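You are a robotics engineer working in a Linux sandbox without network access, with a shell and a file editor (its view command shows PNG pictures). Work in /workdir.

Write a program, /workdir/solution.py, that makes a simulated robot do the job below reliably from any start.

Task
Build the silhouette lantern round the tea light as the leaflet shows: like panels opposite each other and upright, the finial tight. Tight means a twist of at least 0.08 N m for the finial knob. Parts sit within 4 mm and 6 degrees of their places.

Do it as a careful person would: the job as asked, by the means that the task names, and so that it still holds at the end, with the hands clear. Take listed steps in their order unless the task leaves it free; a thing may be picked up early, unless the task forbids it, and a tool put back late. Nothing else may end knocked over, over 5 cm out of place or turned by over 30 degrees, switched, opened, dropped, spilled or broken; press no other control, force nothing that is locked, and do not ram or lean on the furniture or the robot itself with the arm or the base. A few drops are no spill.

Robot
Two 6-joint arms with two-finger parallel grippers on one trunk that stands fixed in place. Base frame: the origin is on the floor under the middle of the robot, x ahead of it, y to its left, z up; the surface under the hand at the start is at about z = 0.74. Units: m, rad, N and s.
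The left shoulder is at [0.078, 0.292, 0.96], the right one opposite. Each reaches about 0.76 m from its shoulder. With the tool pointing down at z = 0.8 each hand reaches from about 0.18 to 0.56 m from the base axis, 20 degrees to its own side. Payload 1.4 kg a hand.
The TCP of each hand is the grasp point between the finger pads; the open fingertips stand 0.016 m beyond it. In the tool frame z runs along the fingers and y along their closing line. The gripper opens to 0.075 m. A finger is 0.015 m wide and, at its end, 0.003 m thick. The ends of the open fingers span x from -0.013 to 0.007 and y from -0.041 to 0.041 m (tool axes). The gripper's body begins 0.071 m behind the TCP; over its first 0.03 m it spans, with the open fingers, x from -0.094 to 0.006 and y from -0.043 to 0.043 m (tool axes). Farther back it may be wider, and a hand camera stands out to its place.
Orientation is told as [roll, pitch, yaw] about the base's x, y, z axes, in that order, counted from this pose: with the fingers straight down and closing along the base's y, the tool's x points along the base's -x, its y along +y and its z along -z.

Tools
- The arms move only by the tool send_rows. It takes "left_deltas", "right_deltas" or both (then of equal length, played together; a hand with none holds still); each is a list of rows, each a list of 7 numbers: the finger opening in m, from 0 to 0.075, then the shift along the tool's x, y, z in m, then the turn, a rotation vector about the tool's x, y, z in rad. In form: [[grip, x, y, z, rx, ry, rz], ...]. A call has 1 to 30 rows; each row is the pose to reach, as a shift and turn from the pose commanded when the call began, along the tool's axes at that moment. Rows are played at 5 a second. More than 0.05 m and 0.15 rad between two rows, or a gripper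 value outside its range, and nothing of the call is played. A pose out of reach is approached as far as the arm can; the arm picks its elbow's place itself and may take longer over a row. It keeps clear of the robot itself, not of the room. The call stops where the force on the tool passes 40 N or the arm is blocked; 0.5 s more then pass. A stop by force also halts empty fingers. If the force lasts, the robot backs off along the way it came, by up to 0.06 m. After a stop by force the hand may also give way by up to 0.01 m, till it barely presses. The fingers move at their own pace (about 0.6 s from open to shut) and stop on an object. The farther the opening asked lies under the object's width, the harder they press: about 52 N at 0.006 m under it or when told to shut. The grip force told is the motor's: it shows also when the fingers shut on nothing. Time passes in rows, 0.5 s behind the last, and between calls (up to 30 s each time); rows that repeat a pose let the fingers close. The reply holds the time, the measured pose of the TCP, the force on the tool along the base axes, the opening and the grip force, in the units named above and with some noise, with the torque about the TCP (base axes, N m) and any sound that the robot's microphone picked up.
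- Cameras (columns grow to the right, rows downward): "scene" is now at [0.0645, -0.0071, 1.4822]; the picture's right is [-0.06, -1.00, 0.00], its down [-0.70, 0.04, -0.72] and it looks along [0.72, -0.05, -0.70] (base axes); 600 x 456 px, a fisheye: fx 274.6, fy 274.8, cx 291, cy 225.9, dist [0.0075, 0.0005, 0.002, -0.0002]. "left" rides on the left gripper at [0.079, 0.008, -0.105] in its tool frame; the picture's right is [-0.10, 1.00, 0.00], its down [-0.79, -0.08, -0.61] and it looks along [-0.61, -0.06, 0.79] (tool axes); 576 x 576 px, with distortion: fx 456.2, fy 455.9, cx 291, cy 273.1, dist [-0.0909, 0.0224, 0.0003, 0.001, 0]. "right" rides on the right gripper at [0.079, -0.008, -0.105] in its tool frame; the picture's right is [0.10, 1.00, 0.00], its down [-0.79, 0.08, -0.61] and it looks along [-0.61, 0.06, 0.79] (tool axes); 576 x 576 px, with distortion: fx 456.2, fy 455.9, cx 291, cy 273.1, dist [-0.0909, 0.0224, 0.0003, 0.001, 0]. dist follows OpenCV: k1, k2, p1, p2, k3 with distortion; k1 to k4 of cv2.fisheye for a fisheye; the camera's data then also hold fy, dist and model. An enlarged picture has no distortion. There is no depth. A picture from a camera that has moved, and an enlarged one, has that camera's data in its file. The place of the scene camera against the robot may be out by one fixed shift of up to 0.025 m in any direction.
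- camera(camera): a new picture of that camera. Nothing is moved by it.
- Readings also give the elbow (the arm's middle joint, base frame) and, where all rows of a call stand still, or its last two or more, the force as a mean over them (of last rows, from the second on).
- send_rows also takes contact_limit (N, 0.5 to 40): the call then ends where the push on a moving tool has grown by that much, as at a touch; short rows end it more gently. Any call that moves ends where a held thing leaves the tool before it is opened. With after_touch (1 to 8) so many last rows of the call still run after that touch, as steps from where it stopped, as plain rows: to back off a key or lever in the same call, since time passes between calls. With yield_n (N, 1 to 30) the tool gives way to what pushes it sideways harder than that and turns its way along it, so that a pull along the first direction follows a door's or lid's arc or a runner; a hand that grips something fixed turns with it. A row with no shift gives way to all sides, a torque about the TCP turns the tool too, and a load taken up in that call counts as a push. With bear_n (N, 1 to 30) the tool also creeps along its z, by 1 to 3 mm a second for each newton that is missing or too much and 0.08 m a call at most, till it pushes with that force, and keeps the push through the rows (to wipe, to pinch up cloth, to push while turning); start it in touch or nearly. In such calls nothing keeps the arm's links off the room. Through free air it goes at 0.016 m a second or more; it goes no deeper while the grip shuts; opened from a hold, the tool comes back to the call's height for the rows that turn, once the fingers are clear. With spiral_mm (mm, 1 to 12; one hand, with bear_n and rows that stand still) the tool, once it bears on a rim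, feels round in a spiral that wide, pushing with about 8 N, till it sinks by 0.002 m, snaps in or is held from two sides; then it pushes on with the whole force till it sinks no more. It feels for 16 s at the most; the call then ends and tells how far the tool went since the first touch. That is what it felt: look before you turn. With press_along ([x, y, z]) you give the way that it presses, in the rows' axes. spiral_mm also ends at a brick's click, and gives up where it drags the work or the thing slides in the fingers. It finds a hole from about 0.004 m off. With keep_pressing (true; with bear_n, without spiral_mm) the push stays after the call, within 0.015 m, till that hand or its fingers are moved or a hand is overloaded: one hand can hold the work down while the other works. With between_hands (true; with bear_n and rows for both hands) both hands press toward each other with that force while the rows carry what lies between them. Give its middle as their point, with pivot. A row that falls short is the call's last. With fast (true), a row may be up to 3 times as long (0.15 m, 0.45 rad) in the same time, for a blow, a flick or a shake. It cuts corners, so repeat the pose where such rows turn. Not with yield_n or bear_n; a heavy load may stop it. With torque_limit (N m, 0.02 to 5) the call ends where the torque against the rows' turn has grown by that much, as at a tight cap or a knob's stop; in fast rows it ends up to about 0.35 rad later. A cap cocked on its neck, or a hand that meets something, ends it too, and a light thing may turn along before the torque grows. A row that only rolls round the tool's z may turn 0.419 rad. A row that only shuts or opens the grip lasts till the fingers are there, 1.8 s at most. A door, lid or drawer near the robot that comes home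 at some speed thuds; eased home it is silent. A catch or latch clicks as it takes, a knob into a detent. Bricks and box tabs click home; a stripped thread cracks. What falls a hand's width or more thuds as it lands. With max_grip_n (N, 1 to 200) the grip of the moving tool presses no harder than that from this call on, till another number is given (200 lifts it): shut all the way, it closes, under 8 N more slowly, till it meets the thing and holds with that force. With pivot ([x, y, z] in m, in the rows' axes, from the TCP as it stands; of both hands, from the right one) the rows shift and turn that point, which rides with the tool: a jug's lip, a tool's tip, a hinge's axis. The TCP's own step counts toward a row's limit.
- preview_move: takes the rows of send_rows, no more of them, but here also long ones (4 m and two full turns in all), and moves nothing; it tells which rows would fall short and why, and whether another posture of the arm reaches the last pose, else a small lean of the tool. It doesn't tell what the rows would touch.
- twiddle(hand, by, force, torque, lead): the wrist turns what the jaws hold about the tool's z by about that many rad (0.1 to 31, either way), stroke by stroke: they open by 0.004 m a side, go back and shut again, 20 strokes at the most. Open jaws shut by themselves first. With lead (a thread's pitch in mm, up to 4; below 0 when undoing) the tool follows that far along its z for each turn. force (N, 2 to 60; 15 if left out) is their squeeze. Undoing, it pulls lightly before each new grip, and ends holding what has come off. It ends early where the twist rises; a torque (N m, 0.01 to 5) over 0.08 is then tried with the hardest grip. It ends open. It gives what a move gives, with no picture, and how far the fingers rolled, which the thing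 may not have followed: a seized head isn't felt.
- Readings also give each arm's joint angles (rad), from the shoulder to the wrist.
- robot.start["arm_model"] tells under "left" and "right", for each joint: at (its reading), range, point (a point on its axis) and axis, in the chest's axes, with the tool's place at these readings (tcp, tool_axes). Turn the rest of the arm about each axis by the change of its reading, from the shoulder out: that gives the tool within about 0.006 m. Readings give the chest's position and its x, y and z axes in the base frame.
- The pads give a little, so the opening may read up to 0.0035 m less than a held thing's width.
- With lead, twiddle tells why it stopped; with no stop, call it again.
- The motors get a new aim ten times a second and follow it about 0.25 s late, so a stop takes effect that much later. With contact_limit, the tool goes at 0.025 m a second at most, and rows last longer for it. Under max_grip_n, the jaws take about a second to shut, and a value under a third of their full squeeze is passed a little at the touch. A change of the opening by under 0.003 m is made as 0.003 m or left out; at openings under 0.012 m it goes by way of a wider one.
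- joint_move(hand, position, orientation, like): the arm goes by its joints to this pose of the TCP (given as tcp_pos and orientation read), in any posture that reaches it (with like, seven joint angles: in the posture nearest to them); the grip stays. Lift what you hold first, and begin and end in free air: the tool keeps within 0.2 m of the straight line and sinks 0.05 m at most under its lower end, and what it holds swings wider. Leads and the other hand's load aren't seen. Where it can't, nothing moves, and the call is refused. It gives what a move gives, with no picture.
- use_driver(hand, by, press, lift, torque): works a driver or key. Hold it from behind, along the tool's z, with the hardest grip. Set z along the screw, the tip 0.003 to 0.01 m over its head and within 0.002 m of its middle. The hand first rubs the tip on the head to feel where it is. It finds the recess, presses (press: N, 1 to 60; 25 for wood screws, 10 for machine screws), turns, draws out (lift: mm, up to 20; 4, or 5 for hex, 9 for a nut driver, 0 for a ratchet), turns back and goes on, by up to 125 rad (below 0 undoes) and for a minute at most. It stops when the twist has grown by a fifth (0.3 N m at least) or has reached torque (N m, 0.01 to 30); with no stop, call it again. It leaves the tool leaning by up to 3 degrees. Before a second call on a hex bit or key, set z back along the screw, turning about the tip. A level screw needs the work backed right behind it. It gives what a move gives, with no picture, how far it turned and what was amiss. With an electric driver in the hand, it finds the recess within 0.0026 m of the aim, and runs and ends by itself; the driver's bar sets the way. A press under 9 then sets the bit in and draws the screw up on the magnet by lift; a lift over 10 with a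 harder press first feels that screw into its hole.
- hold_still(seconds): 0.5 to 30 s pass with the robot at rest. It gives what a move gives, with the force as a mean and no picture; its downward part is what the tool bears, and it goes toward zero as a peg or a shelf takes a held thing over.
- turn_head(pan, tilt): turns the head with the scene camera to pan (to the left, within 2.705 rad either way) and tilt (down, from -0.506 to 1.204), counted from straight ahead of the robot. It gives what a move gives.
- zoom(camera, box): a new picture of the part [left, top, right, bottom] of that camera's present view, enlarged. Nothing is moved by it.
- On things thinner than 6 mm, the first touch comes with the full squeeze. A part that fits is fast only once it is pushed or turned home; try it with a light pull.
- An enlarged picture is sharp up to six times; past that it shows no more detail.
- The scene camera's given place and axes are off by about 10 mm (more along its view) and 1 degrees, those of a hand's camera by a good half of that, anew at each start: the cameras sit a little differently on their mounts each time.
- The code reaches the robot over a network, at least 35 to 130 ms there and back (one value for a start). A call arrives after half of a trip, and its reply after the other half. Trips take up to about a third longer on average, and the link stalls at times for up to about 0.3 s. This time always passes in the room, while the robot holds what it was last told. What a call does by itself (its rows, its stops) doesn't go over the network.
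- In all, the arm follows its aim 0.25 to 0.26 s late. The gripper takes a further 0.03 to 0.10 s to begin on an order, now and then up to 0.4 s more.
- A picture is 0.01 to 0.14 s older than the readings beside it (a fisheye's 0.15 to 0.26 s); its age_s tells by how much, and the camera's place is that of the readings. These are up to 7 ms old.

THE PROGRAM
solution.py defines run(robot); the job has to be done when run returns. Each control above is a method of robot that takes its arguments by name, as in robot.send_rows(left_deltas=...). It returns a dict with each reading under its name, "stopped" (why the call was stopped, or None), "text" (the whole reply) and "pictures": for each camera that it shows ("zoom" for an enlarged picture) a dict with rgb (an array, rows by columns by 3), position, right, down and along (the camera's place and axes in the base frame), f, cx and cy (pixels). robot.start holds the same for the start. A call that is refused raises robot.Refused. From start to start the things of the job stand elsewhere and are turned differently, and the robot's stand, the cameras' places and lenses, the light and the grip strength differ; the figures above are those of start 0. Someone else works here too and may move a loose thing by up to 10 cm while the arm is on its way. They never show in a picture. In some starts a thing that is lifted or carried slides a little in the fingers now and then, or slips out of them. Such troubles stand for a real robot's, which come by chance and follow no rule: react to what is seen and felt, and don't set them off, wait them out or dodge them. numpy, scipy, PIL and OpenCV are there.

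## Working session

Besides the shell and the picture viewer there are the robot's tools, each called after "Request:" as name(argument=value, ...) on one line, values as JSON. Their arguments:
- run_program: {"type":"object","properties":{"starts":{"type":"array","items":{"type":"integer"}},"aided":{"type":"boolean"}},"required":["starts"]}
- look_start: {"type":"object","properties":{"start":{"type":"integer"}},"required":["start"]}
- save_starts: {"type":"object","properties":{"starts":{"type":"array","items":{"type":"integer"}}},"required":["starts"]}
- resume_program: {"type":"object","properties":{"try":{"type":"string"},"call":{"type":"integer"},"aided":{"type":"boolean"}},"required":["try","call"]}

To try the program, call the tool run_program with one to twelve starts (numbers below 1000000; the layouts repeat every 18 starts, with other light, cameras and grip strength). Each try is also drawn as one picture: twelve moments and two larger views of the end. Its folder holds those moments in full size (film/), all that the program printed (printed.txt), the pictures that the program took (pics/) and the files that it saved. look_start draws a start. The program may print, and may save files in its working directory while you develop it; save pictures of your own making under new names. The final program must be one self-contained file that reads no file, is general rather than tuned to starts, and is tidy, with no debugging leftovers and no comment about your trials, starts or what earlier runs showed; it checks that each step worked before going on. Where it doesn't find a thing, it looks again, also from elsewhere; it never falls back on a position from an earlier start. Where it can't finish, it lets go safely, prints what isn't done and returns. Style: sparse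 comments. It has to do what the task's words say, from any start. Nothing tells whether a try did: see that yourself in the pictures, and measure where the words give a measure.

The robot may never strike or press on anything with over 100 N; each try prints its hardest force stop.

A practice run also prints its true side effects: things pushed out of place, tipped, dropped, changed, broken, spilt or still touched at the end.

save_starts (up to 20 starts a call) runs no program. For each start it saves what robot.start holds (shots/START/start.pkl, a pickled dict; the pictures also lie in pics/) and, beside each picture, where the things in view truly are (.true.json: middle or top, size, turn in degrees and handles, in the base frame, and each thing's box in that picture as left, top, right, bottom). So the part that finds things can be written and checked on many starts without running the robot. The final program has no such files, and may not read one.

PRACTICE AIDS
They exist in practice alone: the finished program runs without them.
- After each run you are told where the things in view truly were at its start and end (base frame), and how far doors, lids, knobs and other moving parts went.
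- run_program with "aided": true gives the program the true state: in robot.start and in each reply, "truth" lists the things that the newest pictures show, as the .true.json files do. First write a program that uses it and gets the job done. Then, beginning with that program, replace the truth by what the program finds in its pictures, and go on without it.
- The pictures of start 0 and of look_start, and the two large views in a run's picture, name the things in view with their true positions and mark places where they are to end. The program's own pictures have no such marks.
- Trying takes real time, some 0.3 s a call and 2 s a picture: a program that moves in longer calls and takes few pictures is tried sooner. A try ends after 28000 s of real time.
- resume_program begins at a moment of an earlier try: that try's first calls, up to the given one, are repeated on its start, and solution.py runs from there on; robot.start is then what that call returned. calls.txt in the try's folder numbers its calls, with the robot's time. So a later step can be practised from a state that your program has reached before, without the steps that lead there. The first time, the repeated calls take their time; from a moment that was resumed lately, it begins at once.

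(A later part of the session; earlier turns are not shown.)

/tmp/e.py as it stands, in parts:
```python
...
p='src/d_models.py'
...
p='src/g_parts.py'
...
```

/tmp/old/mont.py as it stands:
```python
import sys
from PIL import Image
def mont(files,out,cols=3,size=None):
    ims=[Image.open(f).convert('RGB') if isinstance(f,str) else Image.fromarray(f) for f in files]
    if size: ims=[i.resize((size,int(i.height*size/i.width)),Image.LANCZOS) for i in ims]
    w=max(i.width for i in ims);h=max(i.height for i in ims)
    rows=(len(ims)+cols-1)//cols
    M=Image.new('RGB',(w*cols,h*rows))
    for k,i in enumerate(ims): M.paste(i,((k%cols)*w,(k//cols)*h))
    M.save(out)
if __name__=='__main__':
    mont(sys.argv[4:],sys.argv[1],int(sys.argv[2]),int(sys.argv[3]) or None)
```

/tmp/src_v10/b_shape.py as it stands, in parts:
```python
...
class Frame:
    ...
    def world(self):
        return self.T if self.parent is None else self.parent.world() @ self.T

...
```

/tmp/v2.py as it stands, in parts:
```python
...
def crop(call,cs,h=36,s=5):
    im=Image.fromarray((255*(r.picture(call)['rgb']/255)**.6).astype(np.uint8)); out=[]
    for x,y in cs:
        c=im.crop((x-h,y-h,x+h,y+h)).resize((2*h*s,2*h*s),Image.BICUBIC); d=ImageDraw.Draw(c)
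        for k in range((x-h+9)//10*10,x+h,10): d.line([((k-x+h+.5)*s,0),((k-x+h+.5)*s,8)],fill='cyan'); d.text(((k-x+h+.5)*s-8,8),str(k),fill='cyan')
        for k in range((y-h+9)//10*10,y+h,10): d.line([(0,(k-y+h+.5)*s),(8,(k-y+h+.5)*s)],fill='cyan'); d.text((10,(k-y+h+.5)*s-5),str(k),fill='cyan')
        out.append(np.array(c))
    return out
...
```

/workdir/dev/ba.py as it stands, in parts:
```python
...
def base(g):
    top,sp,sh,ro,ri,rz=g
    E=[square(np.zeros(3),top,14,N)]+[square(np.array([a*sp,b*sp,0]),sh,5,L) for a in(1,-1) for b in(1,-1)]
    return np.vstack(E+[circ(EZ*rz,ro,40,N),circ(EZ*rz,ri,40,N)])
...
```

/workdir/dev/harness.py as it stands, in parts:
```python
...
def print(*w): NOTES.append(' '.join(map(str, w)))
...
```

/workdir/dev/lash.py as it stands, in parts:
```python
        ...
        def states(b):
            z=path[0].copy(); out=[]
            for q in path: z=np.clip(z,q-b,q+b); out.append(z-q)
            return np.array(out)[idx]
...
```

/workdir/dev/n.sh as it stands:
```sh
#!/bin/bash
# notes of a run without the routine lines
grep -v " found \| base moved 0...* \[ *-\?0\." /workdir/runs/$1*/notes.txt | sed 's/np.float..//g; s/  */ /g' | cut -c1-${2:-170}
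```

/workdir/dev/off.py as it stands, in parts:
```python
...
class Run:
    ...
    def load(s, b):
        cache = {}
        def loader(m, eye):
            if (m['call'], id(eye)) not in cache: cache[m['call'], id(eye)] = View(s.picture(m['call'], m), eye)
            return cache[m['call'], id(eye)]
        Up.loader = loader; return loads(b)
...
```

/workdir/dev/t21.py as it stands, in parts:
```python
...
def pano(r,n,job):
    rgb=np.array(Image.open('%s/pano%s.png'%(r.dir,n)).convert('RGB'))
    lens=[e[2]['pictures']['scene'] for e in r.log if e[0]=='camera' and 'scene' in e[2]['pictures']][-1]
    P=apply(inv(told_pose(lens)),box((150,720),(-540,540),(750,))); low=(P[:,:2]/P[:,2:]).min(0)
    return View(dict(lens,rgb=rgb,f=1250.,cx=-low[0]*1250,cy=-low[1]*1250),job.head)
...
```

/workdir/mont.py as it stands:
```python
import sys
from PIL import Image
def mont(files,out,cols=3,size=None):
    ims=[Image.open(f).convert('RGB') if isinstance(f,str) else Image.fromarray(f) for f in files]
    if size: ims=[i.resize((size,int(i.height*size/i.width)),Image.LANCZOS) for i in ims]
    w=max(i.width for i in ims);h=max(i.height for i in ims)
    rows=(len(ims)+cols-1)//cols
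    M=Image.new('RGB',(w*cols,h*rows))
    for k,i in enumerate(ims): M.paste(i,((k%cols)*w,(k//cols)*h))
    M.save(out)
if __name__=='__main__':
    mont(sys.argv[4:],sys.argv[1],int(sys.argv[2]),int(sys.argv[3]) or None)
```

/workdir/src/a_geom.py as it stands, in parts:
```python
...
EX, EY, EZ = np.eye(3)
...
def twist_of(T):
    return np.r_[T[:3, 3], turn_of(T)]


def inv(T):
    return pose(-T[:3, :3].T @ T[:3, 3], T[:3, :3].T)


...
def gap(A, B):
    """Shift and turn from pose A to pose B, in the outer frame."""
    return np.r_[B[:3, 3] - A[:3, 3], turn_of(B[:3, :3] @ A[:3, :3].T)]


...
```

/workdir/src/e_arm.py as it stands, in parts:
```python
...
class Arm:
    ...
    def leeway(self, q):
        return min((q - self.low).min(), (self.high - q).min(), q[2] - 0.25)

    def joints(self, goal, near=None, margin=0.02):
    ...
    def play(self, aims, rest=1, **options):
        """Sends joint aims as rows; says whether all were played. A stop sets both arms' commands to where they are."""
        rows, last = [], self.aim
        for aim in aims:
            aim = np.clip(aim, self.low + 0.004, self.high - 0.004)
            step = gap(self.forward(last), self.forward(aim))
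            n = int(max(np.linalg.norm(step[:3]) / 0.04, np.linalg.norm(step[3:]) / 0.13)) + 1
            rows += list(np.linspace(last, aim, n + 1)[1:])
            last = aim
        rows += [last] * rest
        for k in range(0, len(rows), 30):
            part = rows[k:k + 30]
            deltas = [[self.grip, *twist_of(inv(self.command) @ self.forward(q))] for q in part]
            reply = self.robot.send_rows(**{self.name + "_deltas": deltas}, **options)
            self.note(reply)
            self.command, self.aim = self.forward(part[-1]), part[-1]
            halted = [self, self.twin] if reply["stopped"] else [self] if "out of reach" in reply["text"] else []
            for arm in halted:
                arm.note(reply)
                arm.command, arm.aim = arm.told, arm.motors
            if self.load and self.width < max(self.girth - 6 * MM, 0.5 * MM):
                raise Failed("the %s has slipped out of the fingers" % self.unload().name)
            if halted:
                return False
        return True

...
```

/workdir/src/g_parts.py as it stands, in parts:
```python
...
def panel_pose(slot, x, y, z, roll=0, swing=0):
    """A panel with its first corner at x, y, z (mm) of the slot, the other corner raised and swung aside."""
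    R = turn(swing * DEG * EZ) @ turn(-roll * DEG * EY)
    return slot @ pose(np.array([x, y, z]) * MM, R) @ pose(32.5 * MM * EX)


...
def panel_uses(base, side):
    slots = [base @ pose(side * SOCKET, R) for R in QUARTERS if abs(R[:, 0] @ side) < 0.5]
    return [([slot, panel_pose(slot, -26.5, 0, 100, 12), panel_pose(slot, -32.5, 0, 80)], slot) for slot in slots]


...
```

Request:
run_program(starts=[141,142,145,147,164,168])

```text
start 141: the program ran to its end; ended at 4128 s after 1849 calls; force stops 0; side effects: none; picture: runs/053_start141/film.png
truly, at the start (base frame, m): battery tea light middle [0.36, 0.136, 0.766], turned 162.0 degrees; corner post middle [0.427, 0.198, 0.803], turned -90.0 degrees; corner post middle [0.427, 0.153, 0.803], turned -90.0 degrees; corner post middle [0.427, 0.108, 0.803], turned -90.0 degrees; corner post middle [0.427, 0.063, 0.803], turned -90.0 degrees; fir tree panel middle [0.455, -0.22, 0.792], turned -90.0 degrees; butterfly panel middle [0.455, -0.32, 0.792], turned -90.0 degrees; fir tree panel middle [0.365, -0.32, 0.792], turned -90.0 degrees; butterfly panel middle [0.365, -0.22, 0.792], turned -90.0 degrees; lantern roof middle [0.287, -0.234, 0.776], turned 78.0 degrees; finial knob middle [0.365, 0.08, 0.764], turned 95.0 degrees; lantern base middle [0.372, -0.07, 0.765], turned -90.0 degrees; green job board middle [0.342, -0.07, 0.756], turned -90.0 degrees; lantern leaflet middle [0.646, -0.162, 0.873], turned -99.0 degrees
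truly, at the end (base frame, m): corner post middle [0.408, -0.106, 0.809], turned -90.0 degrees; corner post middle [0.336, -0.106, 0.809], turned 180.0 degrees; corner post middle [0.336, -0.033, 0.809], turned -90.0 degrees; fir tree panel middle [0.336, -0.069, 0.818], turned 90.0 degrees; lantern roof middle [0.372, -0.069, 0.883], turned 0.0 degrees; finial knob middle [0.409, 0.013, 0.762], turned 51.0 degrees; pendant box middle [0.372, -0.76, 0.749], turned -86.0 degrees; wax tin middle [0.462, -0.76, 0.748], turned -90.0 degrees
1846 f1314 GIVE UP the finial lay where it couldn't be taken

start 142: the program ran to its end; ended at 1478 s after 786 calls; force stops 0; side effects: none; picture: runs/053_start142/film.png
truly, at the start (base frame, m): battery tea light middle [0.355, 0.118, 0.766], turned -174.0 degrees; corner post middle [0.527, 0.247, 0.803], turned -90.0 degrees; corner post middle [0.527, 0.202, 0.803], turned -90.0 degrees; corner post middle [0.527, 0.157, 0.803], turned -90.0 degrees; corner post middle [0.527, 0.112, 0.803], turned -90.0 degrees; fir tree panel middle [0.555, -0.17, 0.792], turned -90.0 degrees; butterfly panel middle [0.555, -0.27, 0.792], turned -90.0 degrees; fir tree panel middle [0.465, -0.27, 0.792], turned -90.0 degrees; butterfly panel middle [0.465, -0.17, 0.792], turned -90.0 degrees; lantern roof middle [0.389, -0.175, 0.776], turned 174.0 degrees; finial knob middle [0.394, 0.24, 0.764], turned 71.0 degrees; pendant box middle [0.472, -0.71, 0.749], turned -86.0 degrees; wax tin middle [0.562, -0.71, 0.748], turned -90.0 degrees
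truly, at the end (base frame, m): corner post middle [0.435, -0.055, 0.809], turned 0.0 degrees; corner post middle [0.436, 0.017, 0.809], turned -91.0 degrees; fir tree panel middle [0.435, -0.019, 0.818], turned -91.0 degrees; lantern roof middle [0.472, -0.019, 0.883], turned 179.0 degrees; finial knob middle [0.472, -0.019, 0.92], turned -170.0 degrees; pendant box middle [0.472, -0.71, 0.749], turned -86.0 degrees
 784 f444 DONE 1467.2

start 145: the program ran to its end; ended at 1460 s after 793 calls; force stops 0; side effects: none; picture: runs/053_start145/film.png
truly, at the start (base frame, m): battery tea light middle [0.335, 0.122, 0.766], turned 175.0 degrees; corner post middle [0.477, 0.298, 0.803], turned -90.0 degrees; corner post middle [0.477, 0.253, 0.803], turned -90.0 degrees; corner post middle [0.477, 0.208, 0.803], turned -90.0 degrees; corner post middle [0.477, 0.163, 0.803], turned -90.0 degrees; fir tree panel middle [0.505, -0.12, 0.792], turned -90.0 degrees; butterfly panel middle [0.505, -0.22, 0.792], turned -90.0 degrees; fir tree panel middle [0.415, -0.22, 0.792], turned -90.0 degrees; butterfly panel middle [0.415, -0.12, 0.792], turned -90.0 degrees; lantern roof middle [0.316, -0.115, 0.776], turned 6.0 degrees; finial knob middle [0.283, 0.01, 0.764], turned 174.0 degrees; pendant box middle [0.422, -0.66, 0.749], turned -86.0 degrees; wax tin middle [0.512, -0.66, 0.748], turned -90.0 degrees
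truly, at the end (base frame, m): corner post middle [0.458, -0.006, 0.809], turned 89.0 degrees; corner post middle [0.386, -0.006, 0.809], turned 90.0 degrees; corner post middle [0.386, 0.066, 0.809], turned 0.0 degrees; fir tree panel middle [0.386, 0.031, 0.818], turned -90.0 degrees; butterfly panel middle [0.421, -0.006, 0.818], turned -1.0 degrees; lantern roof middle [0.421, 0.03, 0.883], turned 0.0 degrees; finial knob middle [0.421, 0.03, 0.92], turned -131.0 degrees; pendant box middle [0.422, -0.66, 0.749], turned -86.0 degrees; wax tin middle [0.512, -0.66, 0.748], turned -90.0 degrees
 791 f441 DONE 1449.5

start 147: the program ran to its end; ended at 4136 s after 1341 calls; force stops 0; side effects: none; picture: runs/053_start147/film.png
truly, at the start (base frame, m): battery tea light middle [0.337, 0.4, 0.766], turned -70.0 degrees; corner post middle [0.427, 0.348, 0.803], turned -90.0 degrees; corner post middle [0.427, 0.303, 0.803], turned -90.0 degrees; corner post middle [0.427, 0.258, 0.803], turned -90.0 degrees; corner post middle [0.427, 0.213, 0.803], turned -90.0 degrees; fir tree panel middle [0.455, -0.07, 0.792], turned -90.0 degrees; butterfly panel middle [0.455, -0.17, 0.792], turned -90.0 degrees; fir tree panel middle [0.365, -0.17, 0.792], turned -90.0 degrees; butterfly panel middle [0.365, -0.07, 0.792], turned -90.0 degrees; lantern roof middle [0.28, -0.055, 0.776], turned -179.0 degrees; finial knob middle [0.263, 0.059, 0.764], turned -65.0 degrees; pendant box middle [0.372, -0.61, 0.749], turned -86.0 degrees; lantern base middle [0.372, 0.08, 0.765], turned -90.0 degrees; green job board middle [0.342, 0.08, 0.756], turned -90.0 degrees; wax tin middle [0.462, -0.61, 0.748], turned -90.0 degrees; lantern leaflet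 middle [0.638, 0.052, 0.873], turned -99.0 degrees
truly, at the end (base frame, m): battery tea light middle [0.372, 0.08, 0.792], turned 155.0 degrees; corner post middle [0.408, 0.044, 0.809], turned 180.0 degrees; corner post middle [0.407, 0.116, 0.809], turned -180.0 degrees; corner post middle [0.335, 0.044, 0.809], turned 90.0 degrees; corner post middle [0.336, 0.116, 0.809], turned 180.0 degrees; fir tree panel middle [0.407, 0.08, 0.818], turned -89.0 degrees; lantern roof middle [0.341, 0.063, 0.887], turned -108.0 degrees; finial knob middle [0.263, 0.059, 0.764], turned -65.0 degrees; green job board middle [0.342, 0.08, 0.756], turned -90.0 degrees; lantern base middle [0.372, 0.08, 0.765], turned -90.0 degrees; pendant box middle [0.372, -0.61, 0.749], turned -86.0 degrees; wax tin middle [0.462, -0.61, 0.748], turned -90.0 degrees
The left arm: no clear way for the left arm.

start 164: the program ran to its end; ended at 1533 s after 809 calls; force stops 0; side effects: none; picture: runs/053_start164/film.png
truly, at the start (base frame, m): battery tea light middle [0.358, 0.041, 0.766], turned -167.0 degrees; corner post middle [0.527, 0.253, 0.803], turned -90.0 degrees; corner post middle [0.527, 0.208, 0.803], turned -90.0 degrees; corner post middle [0.527, 0.163, 0.803], turned -90.0 degrees; fir tree panel middle [0.555, -0.12, 0.792], turned -90.0 degrees; butterfly panel middle [0.555, -0.22, 0.792], turned -90.0 degrees; fir tree panel middle [0.465, -0.22, 0.792], turned -90.0 degrees; butterfly panel middle [0.465, -0.12, 0.792], turned -90.0 degrees; lantern roof middle [0.376, -0.211, 0.776], turned 66.0 degrees; finial knob middle [0.487, 0.244, 0.764], turned -68.0 degrees; green job board middle [0.442, 0.03, 0.756], turned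 -90.0 degrees; lantern base middle [0.472, 0.03, 0.765], turned -90.0 degrees; pendant box middle [0.472, -0.66, 0.749], turned -86.0 degrees
truly, at the end (base frame, m): battery tea light middle [0.471, 0.03, 0.792], turned 102.0 degrees; corner post middle [0.508, -0.006, 0.809], turned -91.0 degrees; corner post middle [0.508, 0.066, 0.809], turned -1.0 degrees; corner post middle [0.435, -0.006, 0.809], turned -91.0 degrees; corner post middle [0.436, 0.066, 0.809], turned 179.0 degrees; butterfly panel middle [0.472, 0.066, 0.818], turned 180.0 degrees; fir tree panel middle [0.436, 0.031, 0.818], turned 89.0 degrees; butterfly panel middle [0.471, -0.006, 0.818], turned 179.0 degrees; lantern roof middle [0.471, 0.029, 0.883], turned 0.0 degrees; finial knob middle [0.471, 0.029, 0.92], turned -57.0 degrees; pendant box middle [0.472, -0.66, 0.749], turned -86.0 degrees; wax tin middle [0.562, -0.66, 0.748], turned -90.0 degrees
 807 f497 DONE 1521.3

start 168: the program ran to its end; ended at 1794 s after 995 calls; force stops 0; side effects: none; picture: runs/053_start168/film.png
truly, at the start (base frame, m): battery tea light middle [0.369, 0.085, 0.766], turned -98.0 degrees; corner post middle [0.527, 0.298, 0.803], turned -90.0 degrees; corner post middle [0.527, 0.253, 0.803], turned -90.0 degrees; corner post middle [0.527, 0.208, 0.803], turned -90.0 degrees; corner post middle [0.527, 0.163, 0.803], turned -90.0 degrees; fir tree panel middle [0.555, -0.12, 0.792], turned -90.0 degrees; butterfly panel middle [0.555, -0.22, 0.792], turned -90.0 degrees; fir tree panel middle [0.465, -0.22, 0.792], turned -90.0 degrees; butterfly panel middle [0.465, -0.12, 0.792], turned -90.0 degrees; lantern roof middle [0.38, -0.116, 0.776], turned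 -52.0 degrees; finial knob middle [0.384, 0.289, 0.764], turned 16.0 degrees; pendant box middle [0.472, -0.66, 0.749], turned -86.0 degrees
truly, at the end (base frame, m): corner post middle [0.507, -0.006, 0.809], turned 0.0 degrees; corner post middle [0.507, 0.067, 0.809], turned 90.0 degrees; corner post middle [0.435, -0.005, 0.809], turned -180.0 degrees; corner post middle [0.435, 0.066, 0.809], turned 90.0 degrees; fir tree panel middle [0.507, 0.03, 0.818], turned -90.0 degrees; butterfly panel middle [0.34, 0.032, 0.781], turned 6.0 degrees; fir tree panel middle [0.435, 0.031, 0.818], turned -89.0 degrees; lantern roof middle [0.38, -0.116, 0.776], turned -52.0 degrees; finial knob middle [0.384, 0.289, 0.764], turned 16.0 degrees; pendant box middle [0.472, -0.66, 0.749], turned -86.0 degrees; wax tin middle [0.562, -0.66, 0.748], turned -90.0 degrees
 993 f578 GIVE UP the panel isn't to be seen
```

```bash
cd /workdir; for s in 141 147 168; do echo "== $s"; grep -h "TROUBLE\|DROPPED" runs/053_start$s/notes.txt | cut -c1-80 | awk '{$2="";print}' | sed 's/ TROUBLE//;s/has slipped out of the fingers/slip/;s/lay where it.*/lay/;s/ the / /g' | tr '\n' ';' | cut -c1-900; echo; done; dev/n.sh 053_start141 110 | sed -n '/DROPPED finial/,$p' | grep "examined\|draw \|spot\|take \|set down" | head -24
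```

```text
== 141
206  DROPPED post 1 6;208  post slip;360  DROPPED panel 1 4;362  panel slip;573  DROPPED finial 7 21;575  finial slip;735  finial isn't to be seen;810  finial isn't where it was;877  finial isn't where it was;1027  finial isn't to be seen;1175  finial isn't to be seen;1243  finial isn't where it was;1382  no clear way for right arm;1497  finial lay;1576  finial isn't where it was;1709  finial isn't to be seen;1846  finial lay;

== 147
196  DROPPED post 1 8;384  DROPPED panel 1 7;437  DROPPED roof 22 26;439  roof slip;515  roof isn't to be seen;600  roof isn't to be seen;691  roof isn't to be seen;765  roof isn't to be seen;849  roof isn't to be seen;946  roof isn't to be seen;1024  roof isn't to be seen;1102  roof isn't to be seen;1181  roof isn't to be seen;1254  roof isn't to be seen;1340  roof isn't to be seen;

== 168
204  DROPPED post 4 9;437  a pose is out of reach;502  a pose is out of reach;545  a pose is out of reach;579  a pose is out of reach;869  panel isn't to be seen;883  panel isn't to be seen;894  panel isn't to be seen;905  panel isn't to be seen;916  panel isn't to be seen;927  panel isn't to be seen;938  panel isn't to be seen;949  panel isn't to be seen;960  panel isn't to be seen;971  panel isn't to be seen;982  panel isn't to be seen;993  panel isn't to be seen;

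 599 f299 examined finial [(0.39), (0.43)] [ 50.8 101.5 -24.6] 0.91
 605 f303 examined finial [(0.43), (0.41)] [ 50.8 101.7 -24. ] 0.91
 624 f309 examined finial [(0.37), (0.23)] [ 64.1 265.9 -24.3] 0.19
 630 f315 examined finial [(0.36), (0.22)] [ 63.3 265.6 -24. ] 0.2
 636 f320 examined finial [(0.47), (0.26)] [ 69. 232.8 -31.7] 0.85
 642 f325 examined finial [(0.48), (0.26)] [ 69.2 234.5 -32.8] 0.84
 650 f340 examined finial [(0.31), (0.36)] [ 53.3 174.6 -35.3] 1.0
 656 f346 examined finial [(0.45), (0.27)] [ 53.3 173.2 -35.2] 1.0
 664 f352 examined finial [(0.04), (0.26)] [203.7 -13.2 -26.4] 0.87
 672 f368 examined finial [(0.27), (0.36)] [ 85.8 -242.5 -22.8] 0.89
 678 f374 examined finial [(0.33), (0.3)] [ 85.5 -242.7 -22.7] 0.91
 684 f379 examined finial [(0.2), (0.23)] [ -2.4 -139.3 -32.7] 0.97
 692 f387 examined finial [(0.05), (0.28)] [ 83.4 -133.6 -14. ] 0.81
 699 f391 examined finial [(0.28), (0.44)] [ 52.8 102.3 -24.9] 0.87
 705 f395 examined finial [(0.37), (0.4)] [ 53.5 104.2 -24.2] 0.77
 714 f411 examined finial [(0.14), (0.22)] [ 51.4 234.7 -8.4] 0.22
 721 f417 examined finial [(0.04), (0.0)] [-140.1 -512.8 -25.6] 0.19
 729 f433 examined finial [(0.17), (0.27)] [ 88.2 -144.5 -26.7] 0.89
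 735 f439 examined finial [(0.21), (0.26)] [ -10.3 -255.8 -13.9] 0.0431
 755 f443 examined finial [(0.43), (0.47)] [ 48.1 103.1 -24.3] 0.78
 761 f447 examined finial [(0.43), (0.43)] [ 48.2 101.7 -24.8] 0.8
 781 f452 examined finial [(0.37), (0.42)] [ 62.7 280.1 -15.1] -0.37
 787 f457 examined finial [(0.38), (0.3)] [ 61.6 281.7 -12.6] -0.38
 793 f462 examined finial [(0.24), (0.44)] [ 41.2 282.5 -23.4] 0.4
```

```bash
cd /workdir && python3 - <<'E'
from PIL import Image
import numpy as np, glob, re
from mont import mont
ims=[]
for s,n,c in ((141,585,(.3,.2,.62,.85)),(147,450,(.25,.15,.57,.8)),(168,440,(.28,.05,.6,.7)),(168,990,(.28,.05,.6,.7))):
    fs=sorted(glob.glob('runs/053_start%d/pano*.png'%s),key=lambda f:abs(int(re.findall(r'pano(\d+)',f)[0])-n))
    im=Image.open(fs[0]).convert('RGB'); w,h=im.size; print(fs[0])
    ims.append(np.array(im.crop((int(w*c[0]),int(h*c[1]),int(w*c[2]),int(h*c[3]))).resize((560,450))))
mont(ims,'/tmp/a.png',2,None)
E
dev/n.sh 053_start168 130 | awk '$1>=405 && $1<=445 || $1>=580 && $1<=872' | grep -v "slid?\|found\|line up\|watch" | cut -c1-110 | awk 'NR<=14 || /TROUBLE|confirm|take|set down|examined/' | head -40
```

```text
runs/053_start141/pano592.png
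runs/053_start147/pano456.png
runs/053_start168/pano452.png
runs/053_start168/pano993.png
 409 f247 confirm panel 0.97 [ 0.1 0. 1. -2.2 -0.5 -3.3]
 412 f248 spot panel 0.83 [ 0.9 1.3 -0.1 -67.7 0. 2.4]
 417 f248 take right 35.0 [-0.1 0.5 0.4 -1.8 1.2 1.6] 0.0013
 433 f264 hook [-31.4 -1.8 79.4] tops [-37.8 0.9] [35.7 1.7] [0.81 0.82 0.94]
 437 f268 hook [-34.6 0.8 79.9] tops [-34.8 -0.8] [38.7 -1.7] [0.8 0.81 0.95]
 437 f268 TROUBLE a pose is out of reach
 595 f353 base moved [0. 0. 0. 0. 0. 0.]
 595 f353 set down 8.72 [317.5 63.6 776. ] [ 0.43 -0.71 0.55]
 607 f357 examined panel [(0.21), (0.34)] [-145.9 -48.1 -22.4] -0.0205
 620 f357 tumbled panel 0.51 [327.9 17.9 746.5] 0.0621
 629 f361 examined panel [(0.31), (0.32)] [-146.2 -56.8 -23.1] 0.0235
 629 f361 tumbled panel 0.34 [647.8 264.6 756.6] 0.14
 635 f367 examined panel [(0.25), (0.5)] [179. 191. -29.4] 0.0263
 641 f373 examined panel [(0.47), (0.41)] [180.9 188.7 -31.7] 0.0289
 650 f379 examined panel [(0.14), (0.52)] [186. 192.1 71. ] -0.1
 656 f385 examined panel [(0.5), (0.48)] [186.2 191.9 71.5] -0.09
 662 f391 examined panel [(0.19), (0.46)] [178. 192.7 -25.5] 0.0711
 668 f397 examined panel [(0.4), (0.5)] [173.5 272.3 -22.4] 0.24
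 682 f416 examined panel [(0.06), (0.27)] [116.6 382.6 82.3] -0.59
 688 f422 examined panel [(0.06), (0.18)] [ 71.9 370.8 130.3] -0.19
 695 f423 take right 40.0 [-0.3 -0.3 0.3 2.9 -6.5 -3.3] 0.0013
 839 f569 confirm panel 0.97 [ 0. -0.5 0.2 5.4 1.9 1.4]
 863 f573 examined panel [(0.57), (0.27)] [-142.8 10.5 -26.8] 1.0
 869 f578 examined panel [(0.66), (0.24)] [-140.8 10.8 -26.9] 1.0
 869 f578 TROUBLE the panel isn't to be seen
```

View /tmp/a.png

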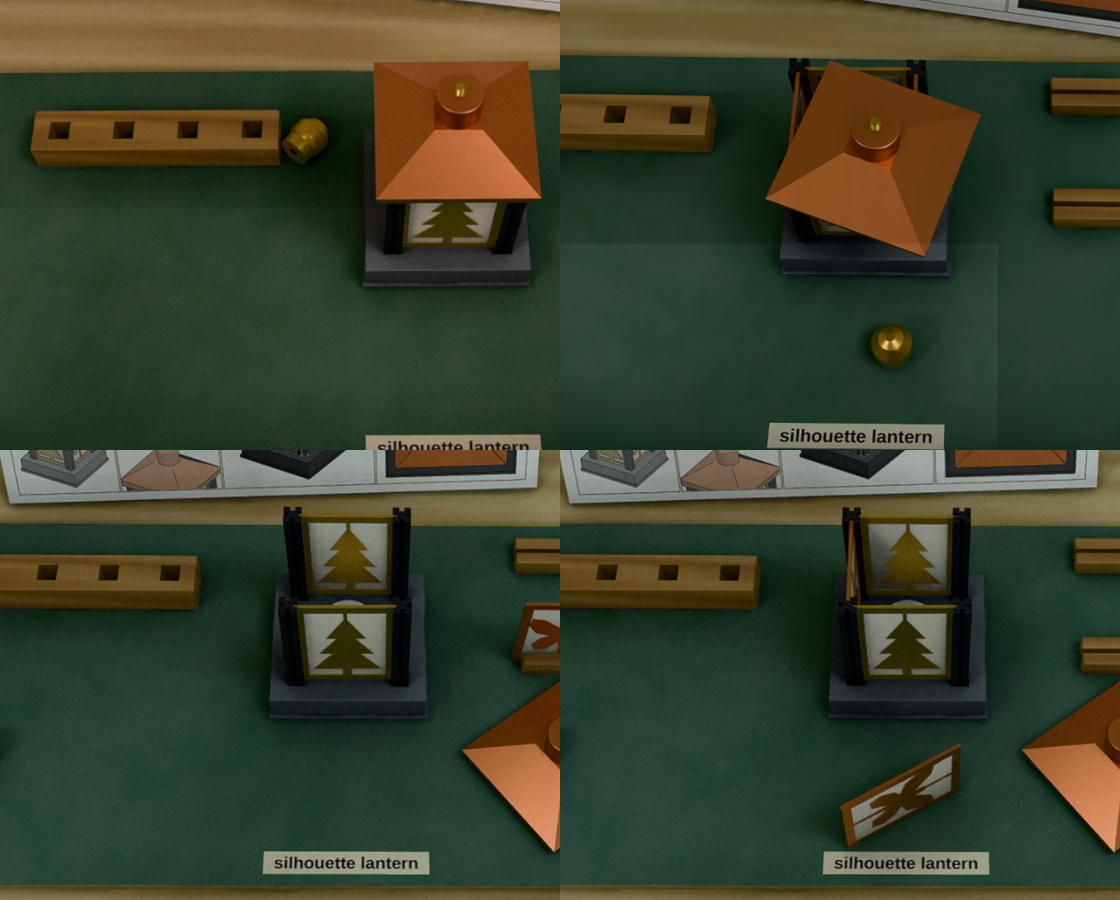

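```bash
cd /workdir && sed -n '30,72p;136,200p' src/h_tumble.py; grep -n "def panel_uses" -A14 src/g_parts.py | cut -d- -f2-; cat > dev/t31.py <<'E'
from dev.off import *
np.set_printoptions(precision=3,suppress=True,linewidth=160)
r=Run('053_start168')
for cp in ('r437','r502'):
    job=r.load(r.states[cp][1]); arm=job.arms[1]; p=arm.load
    print(arm.q,'lee',arm.leeway(arm.q),'inhand',twist_of(inv(p.T))); 
    for poses,slot in panel_uses(job.base.T,EY):
        print([ (lambda q: q is not None and round(arm.leeway(q),2))(arm.joints(P@inv(p.T),margin=-.3)) for P in poses])
    q=arm.joints(panel_pose(min(panel_uses(job.base.T,EY),key=lambda u:np.linalg.norm(gap(u[1],p.world())))[1],-36,0,78)@inv(p.T),arm.q,-1); print('lower',q,arm.low,arm.high)
E
OMP_NUM_THREADS=1 PYTHONPATH=/workdir python3 dev/t31.py
```

```text
        odds = np.minimum(height, 0) / 0.01 - (x[:, 2] - BOARD_TOP) / 0.25 - (x[:, 3] / 0.025) ** 2
        merit, edges = np.exp(odds + 0.08 * R[:, 2, 2] ** 3), []
        for view, mask, way, side in zip(views, masks, ways, (1, -1)):
            shifted = poses.copy()
            shifted[:, :3, 3] += side * x[:, 3:] * apart
            share = colour_share(view, mask, look, look[1] @ R.transpose(0, 2, 1) + shifted[:, None, :3, 3])
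            facing = np.minimum(np.linalg.norm(unit(way) @ R * size.min() / size, axis=1) + 0.15, 1) if slim else 1
            merit *= ((0.1 + share) * facing) ** (1 / len(views))
            blur = round(soft * MM * view.f / np.linalg.norm(way) + 0.2)
            edges.append(outline_scores(view, E, shifted, blur) if soft else 1)
        return R, x, poses, merit * np.mean(edges, 0)

    count = 30000
    centres = spots[rng.integers(len(spots), size=count)]
    rays = views[0].eye.world()[:3, 3] - centres
    centres += rays / rays[:, 2:] * (rng.random((count, 1)) ** 2 * 0.14 - 0.015)
    centres += rng.normal(size=(count, 3)) * size.max() / 6
    R = Rotation.from_quat(rng.normal(size=(count, 4)) * np.where(rng.random((count, 1)) < 0.2, [0.1, 0.1, 1, 1], 1))
    R, x, poses, merit = rated(R.as_matrix(), np.c_[centres, np.zeros(count)], 0)
    for soft, count in ((0, 600), (2.5, 300), (2.5, 100), (1.3, 40), (0.6, 15)):
        keep = np.repeat(np.argsort(-merit)[:count], 600 // count)
        R, x = R[keep], x[keep]
        if guess is not None and count > 100:
            R[-60:], x[-60:] = guess[:3, :3], [*apply(guess, middle), 0]
        R, x, poses, merit = rated(R, x, soft)
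        for _ in range(15):
            step = rng.normal(size=(600, 7)) * 10 ** rng.uniform(-1.2, 0, (600, 1)) * (rng.random((600, 7)) < 0.6)
            new = rated(R @ Rotation.from_rotvec(0.3 * step[:, 4:]).as_matrix(), x + 0.007 * step[:, :4], soft)
            better = new[3] > merit
            for old, value in zip((R, x, poses, merit), new):
                old[better] = value[better]
    return poses[merit.argmax()], merit.max()


def search_fallen(view, body, area, known):
    """Like search, for a part that may lie in any way."""
    trunk = [Frame(pose([0.07, y, 0]), shape=TRUNK) for y in (-0.12, 0.12)]
    known = known + trunk + [Frame(area[1] @ pose(-8 * MM * EX), shape=LEAFLET)]
    uv = np.argwhere(ndi.binary_opening(colour_odds(view, body.shape, known) > 0.5, iterations=3))[:, ::-1]
    spots = ground(view, uv, BOARD_TOP + 0.01)
    spots = spots[within(area, spots)]
    if len(spots) < 40:
        return False
        eyes = [view.eye.T for view in views]
        for part.T, bonus in ((guess, 0.06 * part.stands), (tumbled, 0)):
            for view, T in zip(views, eyes):
                view.eye.T = T
            free = {view.eye: [2, 2, 0.5, 3, 3, 5] for view in views}
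            free[part] = KINDS[part.name].slack if bonus else [3, 3, 3, 50, 50, 50]
            support = self.measure(views, free, 0.007 if bonus else 0.002)
            x, y, z = apply(inv(self.base.T), corners_of(part).mean(0) + self.way_to_rest(part, views))
            buried = max(abs(x), abs(y)) < 0.056 and z < 0
            found.append((0 if buried else support + bonus, part.T, bonus > 0, [view.eye.T for view in views]))
        support, part.T, part.stands, eyes = max(found, key=lambda f: f[0])
        note("examined", part.name, [round(f[0], 2) for f in found], gap(self.base.T, part.T)[:3] * 1000, part.T[2, 2])
        if support < (0.75 if again else 0.55):
            if again and support > 0.35 and self.examine(part, known, False):
                return True
            part.T = guess
            return False
        for view, T in zip(views, eyes):
            view.eye.T = T
        settle(views, part, known)
        if not part.stands:
            part.T = nudged(part.T, self.way_to_rest(part, views))
        part.doubtful = False
        return True

    def way_to_rest(self, part, views):
        """The shift along the line of sight that lays a part on the board or table, unless it is well above them."""
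        P = corners_of(part)
        on_board = (np.abs(apply(inv(self.board.T), P)[:, :2]) < BOARD_HALF).all(1)
        height = (P[:, 2] - np.where(on_board, BOARD_TOP, TABLE_TOP)).min()
        sight = sum(unit(view.eye.T[:3, 3] - P.mean(0)) for view in views)
        return -height * (height < 0.012) * sight / sight[2]

    def sweep(self):
        """Pictures of the whole board: from the head, and then piece by piece from the hands."""
        yield self.overview()
        for x, y in ((0.1, 0.22), (0.1, -0.22), (0.13, 0), (-0.1, 0.2), (-0.1, -0.2)):
            arm, point = self.arms[y < 0], apply(self.board.T, [x, y, 0])
            patch = point + box((-80, 0, 80), (-80, 0, 80), (20,))
            for q in sorted(self.lookouts(arm, point, (0.25, 0.4)), key=lambda q: self.unseen(arm, q, patch))[:1]:
                self.go(arm, arm.tool(q))
                view = arm.view(patch, 0.05)
                view.eye = Frame(arm.eye.world())
                yield view

    def gather(self, name):
        """Makes sure of all the parts of a kind: examines those in doubt and looks for those that are missing."""
        decoys = []

        def complete():
            for part in self.parts(name):
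                others = [b for b in self.things if b in self.known() and b is not part]
                if part.doubtful and not self.examine(part, others):
                    self.things.remove(part)
                    decoys.append(part)
            return len(self.parts(name)) == KINDS[name].count

        if complete():
            return
        for view in self.sweep():
            known = self.known()
            for find in (search, search_fallen, search_fallen):
                part = Part(name, np.eye(4), stands=find is search, doubtful=True)
                if find(view, part, self.area, known + decoys + self.parts(name)):
                    self.things.append(part)
145:def panel_uses(base, side):
    slots = [base @ pose(side * SOCKET, R) for R in QUARTERS if abs(R[:, 0] @ side) < 0.5]
    return [([slot, panel_pose(slot, -26.5, 0, 100, 12), panel_pose(slot, -32.5, 0, 80)], slot) for slot in slots]


def roof_uses(base):
    seats = [base @ pose(ROOF_SEAT * EZ, R) for R in QUARTERS]
    return [([T, nudged(T, 0.03 * EZ)], T) for T in seats]


def finial_uses(top):
    poses = [top @ R for R in KINDS["finial"].turns]
    return [([nudged(T, 0.02 * EZ), T @ pose(R=turn(-0.7 * EZ)), T @ pose(R=turn(0.7 * EZ))], T) for T in poses]
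[0.833 0.808 0.881 0.962 2.025 0.664] lee 0.5739804581104018 inhand [ 0.006 -0.     0.085  0.002  2.682 -0.001]
[np.float64(0.34), np.float64(0.45), False]
[False, False, False]
lower None [-2.583 -1.536  0.035 -1.536  0.035 -2.059] [3.019 2.059 3.054 1.536 3.107 2.059]
[0.832 0.828 0.854 0.977 2.027 0.656] lee 0.5587599207374367 inhand [ 0.005  0.     0.087 -0.002  2.689  0.002]
[np.float64(0.29), np.float64(0.42), False]
[False, False, False]
lower None [-2.583 -1.536  0.035 -1.536  0.035 -2.059] [3.019 2.059 3.054 1.536 3.107 2.059]
```

```bash
cd /workdir; ls; wc -l src/*; cat /tmp/d.py; cat build.sh
```

```text
__pycache__
bak
build.sh
dev
mont.py
pics
runs
shots
solution.py
src
start0
   100 src/a_geom.py
    79 src/b_shape.py
   255 src/c_vision.py
   131 src/d_models.py
   264 src/e_arm.py
   139 src/f_room.py
   157 src/g_parts.py
   284 src/h_bench.py
   256 src/h_survey.py
   211 src/h_tumble.py
   239 src/i_carry.py
   360 src/i_fit.py
    89 src/j_run.py
  2564 total
RANDOM = [[1,2,3,4],[5,6,7,8],[9,10]]
#!/bin/bash
# ./build.sh            -> final solution.py ; ./build.sh exp.py -> dev build with harness + experiment
cd /workdir
if [ -z "$1" ]; then cat src/*.py | grep -v '^ *note(' > solution.py; else cat src/*.py dev/harness.py "$@" > solution.py; fi
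python3 -m py_compile solution.py && wc -l solution.py
```

```bash
cd /workdir; cat src/g_parts.py
```

```text
# ---------------------------------------------------------------- parts, grips and the poses of each fitting

LEANS = (0, 10, 20, 30, 40, 50, -10, -20)
ANYWHERE = [([], None)]
POST_TILT, ROOF_SEAT, STUD_TOP, HEADROOM = 14, 81 * MM, 55 * MM, 11 * MM


def grips(heights, leans=LEANS, shifts=(0,), yaws=(0,)):
    """Costs and poses of the hand on an upright part, the lowest corner of the fingertips at one of these heights."""
    return [((lean / 35) ** 2 + 0.02 * abs(x) + 0.06 * (z - heights[0]),
             pose(R=turn(yaw * DEG * EZ)) @ pose(np.array([x, 0, z + 7 * abs(np.sin(lean * DEG))]) * MM,
                                                 upright(0, lean * DEG)) @ pose([0.001, 0, -0.016]))
            for z in heights for lean in leans for x in shifts for yaw in yaws]


def side_grips(places, depth, bias):
    """The same on a part that lies with its y up, at these places along its z and so far below it. bias is
    the cost of the tool's x and z pointing towards the part's top."""
    frames = [(0.03 * abs(z - places[0]), pose(z * MM * EZ, np.c_[EZ, EX, EY])) for z in places]
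    return [(first + cost + np.linalg.norm(bias) + (F @ grip)[2, [0, 2]] @ bias, F @ grip)
            for first, F in frames for cost, grip in grips([-depth], (0, 15, 30, 45, -15, -25), yaws=(0, 180))]


def rim_grips():
    """The same on the roof's rim, one finger flat on its slope and the other inside its skirt."""
    axes = turn(-126 * DEG * EX) @ turn(np.pi * EZ)
    return [(0.02 * abs(x) + cost, pose(np.array([x, 46.3, 4.5]) * MM, axes) @ grip)
            for x in (0, 22, -22) for cost, grip in grips([-10], (0, 15, 30, 45, -15, -30), yaws=(0, 180))]


class Rest:
    """A way to stand on the board: its pose there, the turn after which it looks the same, a step of that turn,
    and how far the pose is in doubt (mm, mrad)."""

    def __init__(self, T, period, step, spread, stand=None):
        self.T, self.period, self.step, self.spread = T, period * DEG, step * DEG, np.array(spread, float)
        self.stand = stand


RESTS = {
    BASE: [Rest(pose(BASE_HEIGHT * EZ), 90, 2.5, [5, 5, 0.1, 0.1, 0.1, 50])],
    POST: [Rest(pose(), 90, 15, [3, 3, 0.1, 5, 5, 200], Shape([box((-15, 15), (-15, 15), (0, 24))]))],
    PANEL: [Rest(pose(R=turn(a * DEG * EX)), 180, 3, [3, 3, 0.1, 40, 0.1, 60], HOLDER) for a in (5, -5)],
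    ROOF: [Rest(pose(), 90, 3, [5, 5, 0.1, 0.1, 0.1, 50])],
    LIGHT: [Rest(pose(), 0, 1, [5, 5, 0.1, 0.1, 0.1, 0.1]),
            Rest(pose(-2 * MM * EZ, turn(25 * DEG * EY)), 360, 15, [5, 5, 0.1, 50, 50, 0.1])],
    FINIAL: [Rest(pose(), 0, 1, [5, 5, 0.1, 0.1, 0.1, 0.1])],
}


# The play of the posts in their sockets and of the roof on them, and the finial's way down the stud.
SWAYS = {POST: grid([0], [0], [0], span(0.036, 0.004), span(0.036, 0.004), [0]),
         ROOF: grid(span(0.006, 0.001), span(0.006, 0.001), [0], [0], [0], span(0.105, 0.015)),
         FINIAL: grid([0], [0], np.linspace(-7.2, -1, 32) * MM, [0], [0], [0])}
# Ways to slide between the fingers: a little, or far.
SLIPS = [grid(span(0.009, 0.0015), [0], span(0.024, 0.0015), [0], span(0.15, 0.025), [0]),
         grid(span(0.02, 0.002), [0], span(0.034, 0.002) - 0.012, [0], span(0.51, 0.03), [0])]
STRAYS = grid(span(0.021, 0.001), span(0.021, 0.001), [0], [0], [0], [0])


class Kind:
    """count: in the kit; turns: how many turns about z leave it the same; width: between the fingers;
    rise: the lift that frees it; force: of the grip; slack and play: how far its pose is in doubt where it stands
    and in the hand; stand: how deep it sits in its stand."""

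    def __init__(self, shape, count, turns, holds, width, rise, force, slack, play, stand=0):
        self.count, self.stand = count, stand * MM
        self.shape, self.holds, self.width, self.rise, self.force = shape, holds, width * MM, rise * MM, force
        self.turns = [pose(R=turn(2 * np.pi * k / turns * EZ)) for k in range(turns)]
        self.slack, self.play = np.array(slack, float), np.array(play, float)
        self.wide, self.free = min(self.width + 18 * MM, OPEN), min(self.width + 11 * MM, OPEN)


KINDS = {
    "tea light": Kind(LIGHT, 1, 24, grips([8]), 38, 45, 15, [4, 4, 0.7, 5, 5, 0.1], [3, 2, 3, 20, 40, 0.1]),
    "post": Kind(POST, 4, 4, grips([62, 70, 78]), 12, 40, 55, [4, 4, 0.5, 8, 8, 2], [3, 0.7, 3, 8, 30, 0.2], 24),
    "panel": Kind(PANEL, 4, 2, grips([55, 64], (0, 10, 20, 25, 30, 35, 40, 45), range(-14, 15, 7)), 2.4, 34, 45,
                  [3, 3, 0.3, 20, 2, 10], [3, 0.7, 3, 6, 30, 6], 14),
    "roof": Kind(ROOF, 1, 4, grips([33], yaws=range(0, 90, 15)), 28, 45, 45,
                 [4, 4, 1, 5, 5, 30], [3, 3, 3, 30, 30, 30]),
    "finial": Kind(FINIAL, 1, 24, grips([10]), 26, 45, 20, [4, 4, 0.7, 5, 5, 0.1], [3, 2, 3, 15, 40, 0.1]),
}
LYING = {name: Kind(KINDS[name].shape, 0, 1, holds, width, 45, force, [4, 1.5, 4, 15, 40, 15], [0.5, 3, 3, 120, 8, 8])
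         for name, holds, width, force in (("tea light", side_grips([9], 11, (0, 10)), 38, 15),
                                           ("post", side_grips([20, 12, 34, 55, 80, 98], 5, (3, -2)), 12, 40),
                                           ("panel", side_grips([20, 12, 34, 55, 75], 5, (3, -2)), 65, 12),
                                           ("finial", side_grips([16], 8, (0, 10)), 26, 20))}
for kind in (LYING["tea light"], LYING["post"], LYING["finial"]):
    kind.turns += [pose(R=turn(roll * DEG * EZ)) for roll in (12, -12)]  # these roll into slightly tilted jaws
LYING["roof"] = Kind(ROOF, 0, 4, rim_grips(), 11, 45, 45, [4, 4, 4, 20, 20, 20], [2, 3, 3, 60, 20, 20])


class Part(Frame):
    """stands: found upright on the board or in its stand; lying: to be taken, or held, from the side."""

    def __init__(self, name, T, stands=True, doubtful=False):
        super().__init__(T, shape=KINDS[name].shape)
        self.name, self.stands, self.doubtful = name, stands, doubtful
        self.figure, self.seat, self.fitted, self.lying = None, None, False, False

    @property
    def kind(self):
        return (LYING if self.lying else KINDS)[self.name]

    @property
    def edges(self):
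        """The upper face of a lying post can be as bright as the board."""
        return (LYING_POST if self.shape is POST and abs(self.world()[2, 2]) < 0.6 else self.shape).edges

    @property
    def height(self):
        return np.vstack(self.shape.pieces)[:, 2].max()

    def headroom(self, T, up=EZ):
        """The lift that takes the fingertips of a hand at this pose clear over the part."""
        tips = apply(T, FINGERTIPS)
        return max((corners_of(self) @ up).max() + HEADROOM - (tips @ up).min(), self.kind.rise)


def post_pose(socket, way, slack, height, tilt=POST_TILT):
    """A post leaning towards a corner of its socket, with its low corner slack short of it at a height (mm)."""
    corner = 5.7 * MM * way
    lean = turn(np.cross(EZ, unit(way)) * tilt * DEG)
    return socket @ pose(corner + (height * EZ - slack * way) * MM, lean) @ pose(-corner)


def panel_pose(slot, x, y, z, roll=0, swing=0):
    """A panel with its first corner at x, y, z (mm) of the slot, the other corner raised and swung aside."""
    R = turn(swing * DEG * EZ) @ turn(-roll * DEG * EY)
    return slot @ pose(np.array([x, y, z]) * MM, R) @ pose(32.5 * MM * EX)


def light_uses(base):
    return [([base @ R, nudged(base @ R, 0.04 * EZ)], base @ R) for R in KINDS["tea light"].turns]


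def post_uses(base, corner):
    sockets = [base @ pose(corner, R) for R in QUARTERS]
    return [([post_pose(T, way, 3.5, 40), post_pose(T, way, 3.5, 5), nudged(T, -0.02 * EZ)], (T, way))
            for T in sockets for way in np.sign(CORNERS)]


def panel_uses(base, side):
    slots = [base @ pose(side * SOCKET, R) for R in QUARTERS if abs(R[:, 0] @ side) < 0.5]
    return [([slot, panel_pose(slot, -26.5, 0, 100, 12), panel_pose(slot, -32.5, 0, 80)], slot) for slot in slots]


def roof_uses(base):
    seats = [base @ pose(ROOF_SEAT * EZ, R) for R in QUARTERS]
    return [([T, nudged(T, 0.03 * EZ)], T) for T in seats]


def finial_uses(top):
    poses = [top @ R for R in KINDS["finial"].turns]
    return [([nudged(T, 0.02 * EZ), T @ pose(R=turn(-0.7 * EZ)), T @ pose(R=turn(0.7 * EZ))], T) for T in poses]
```

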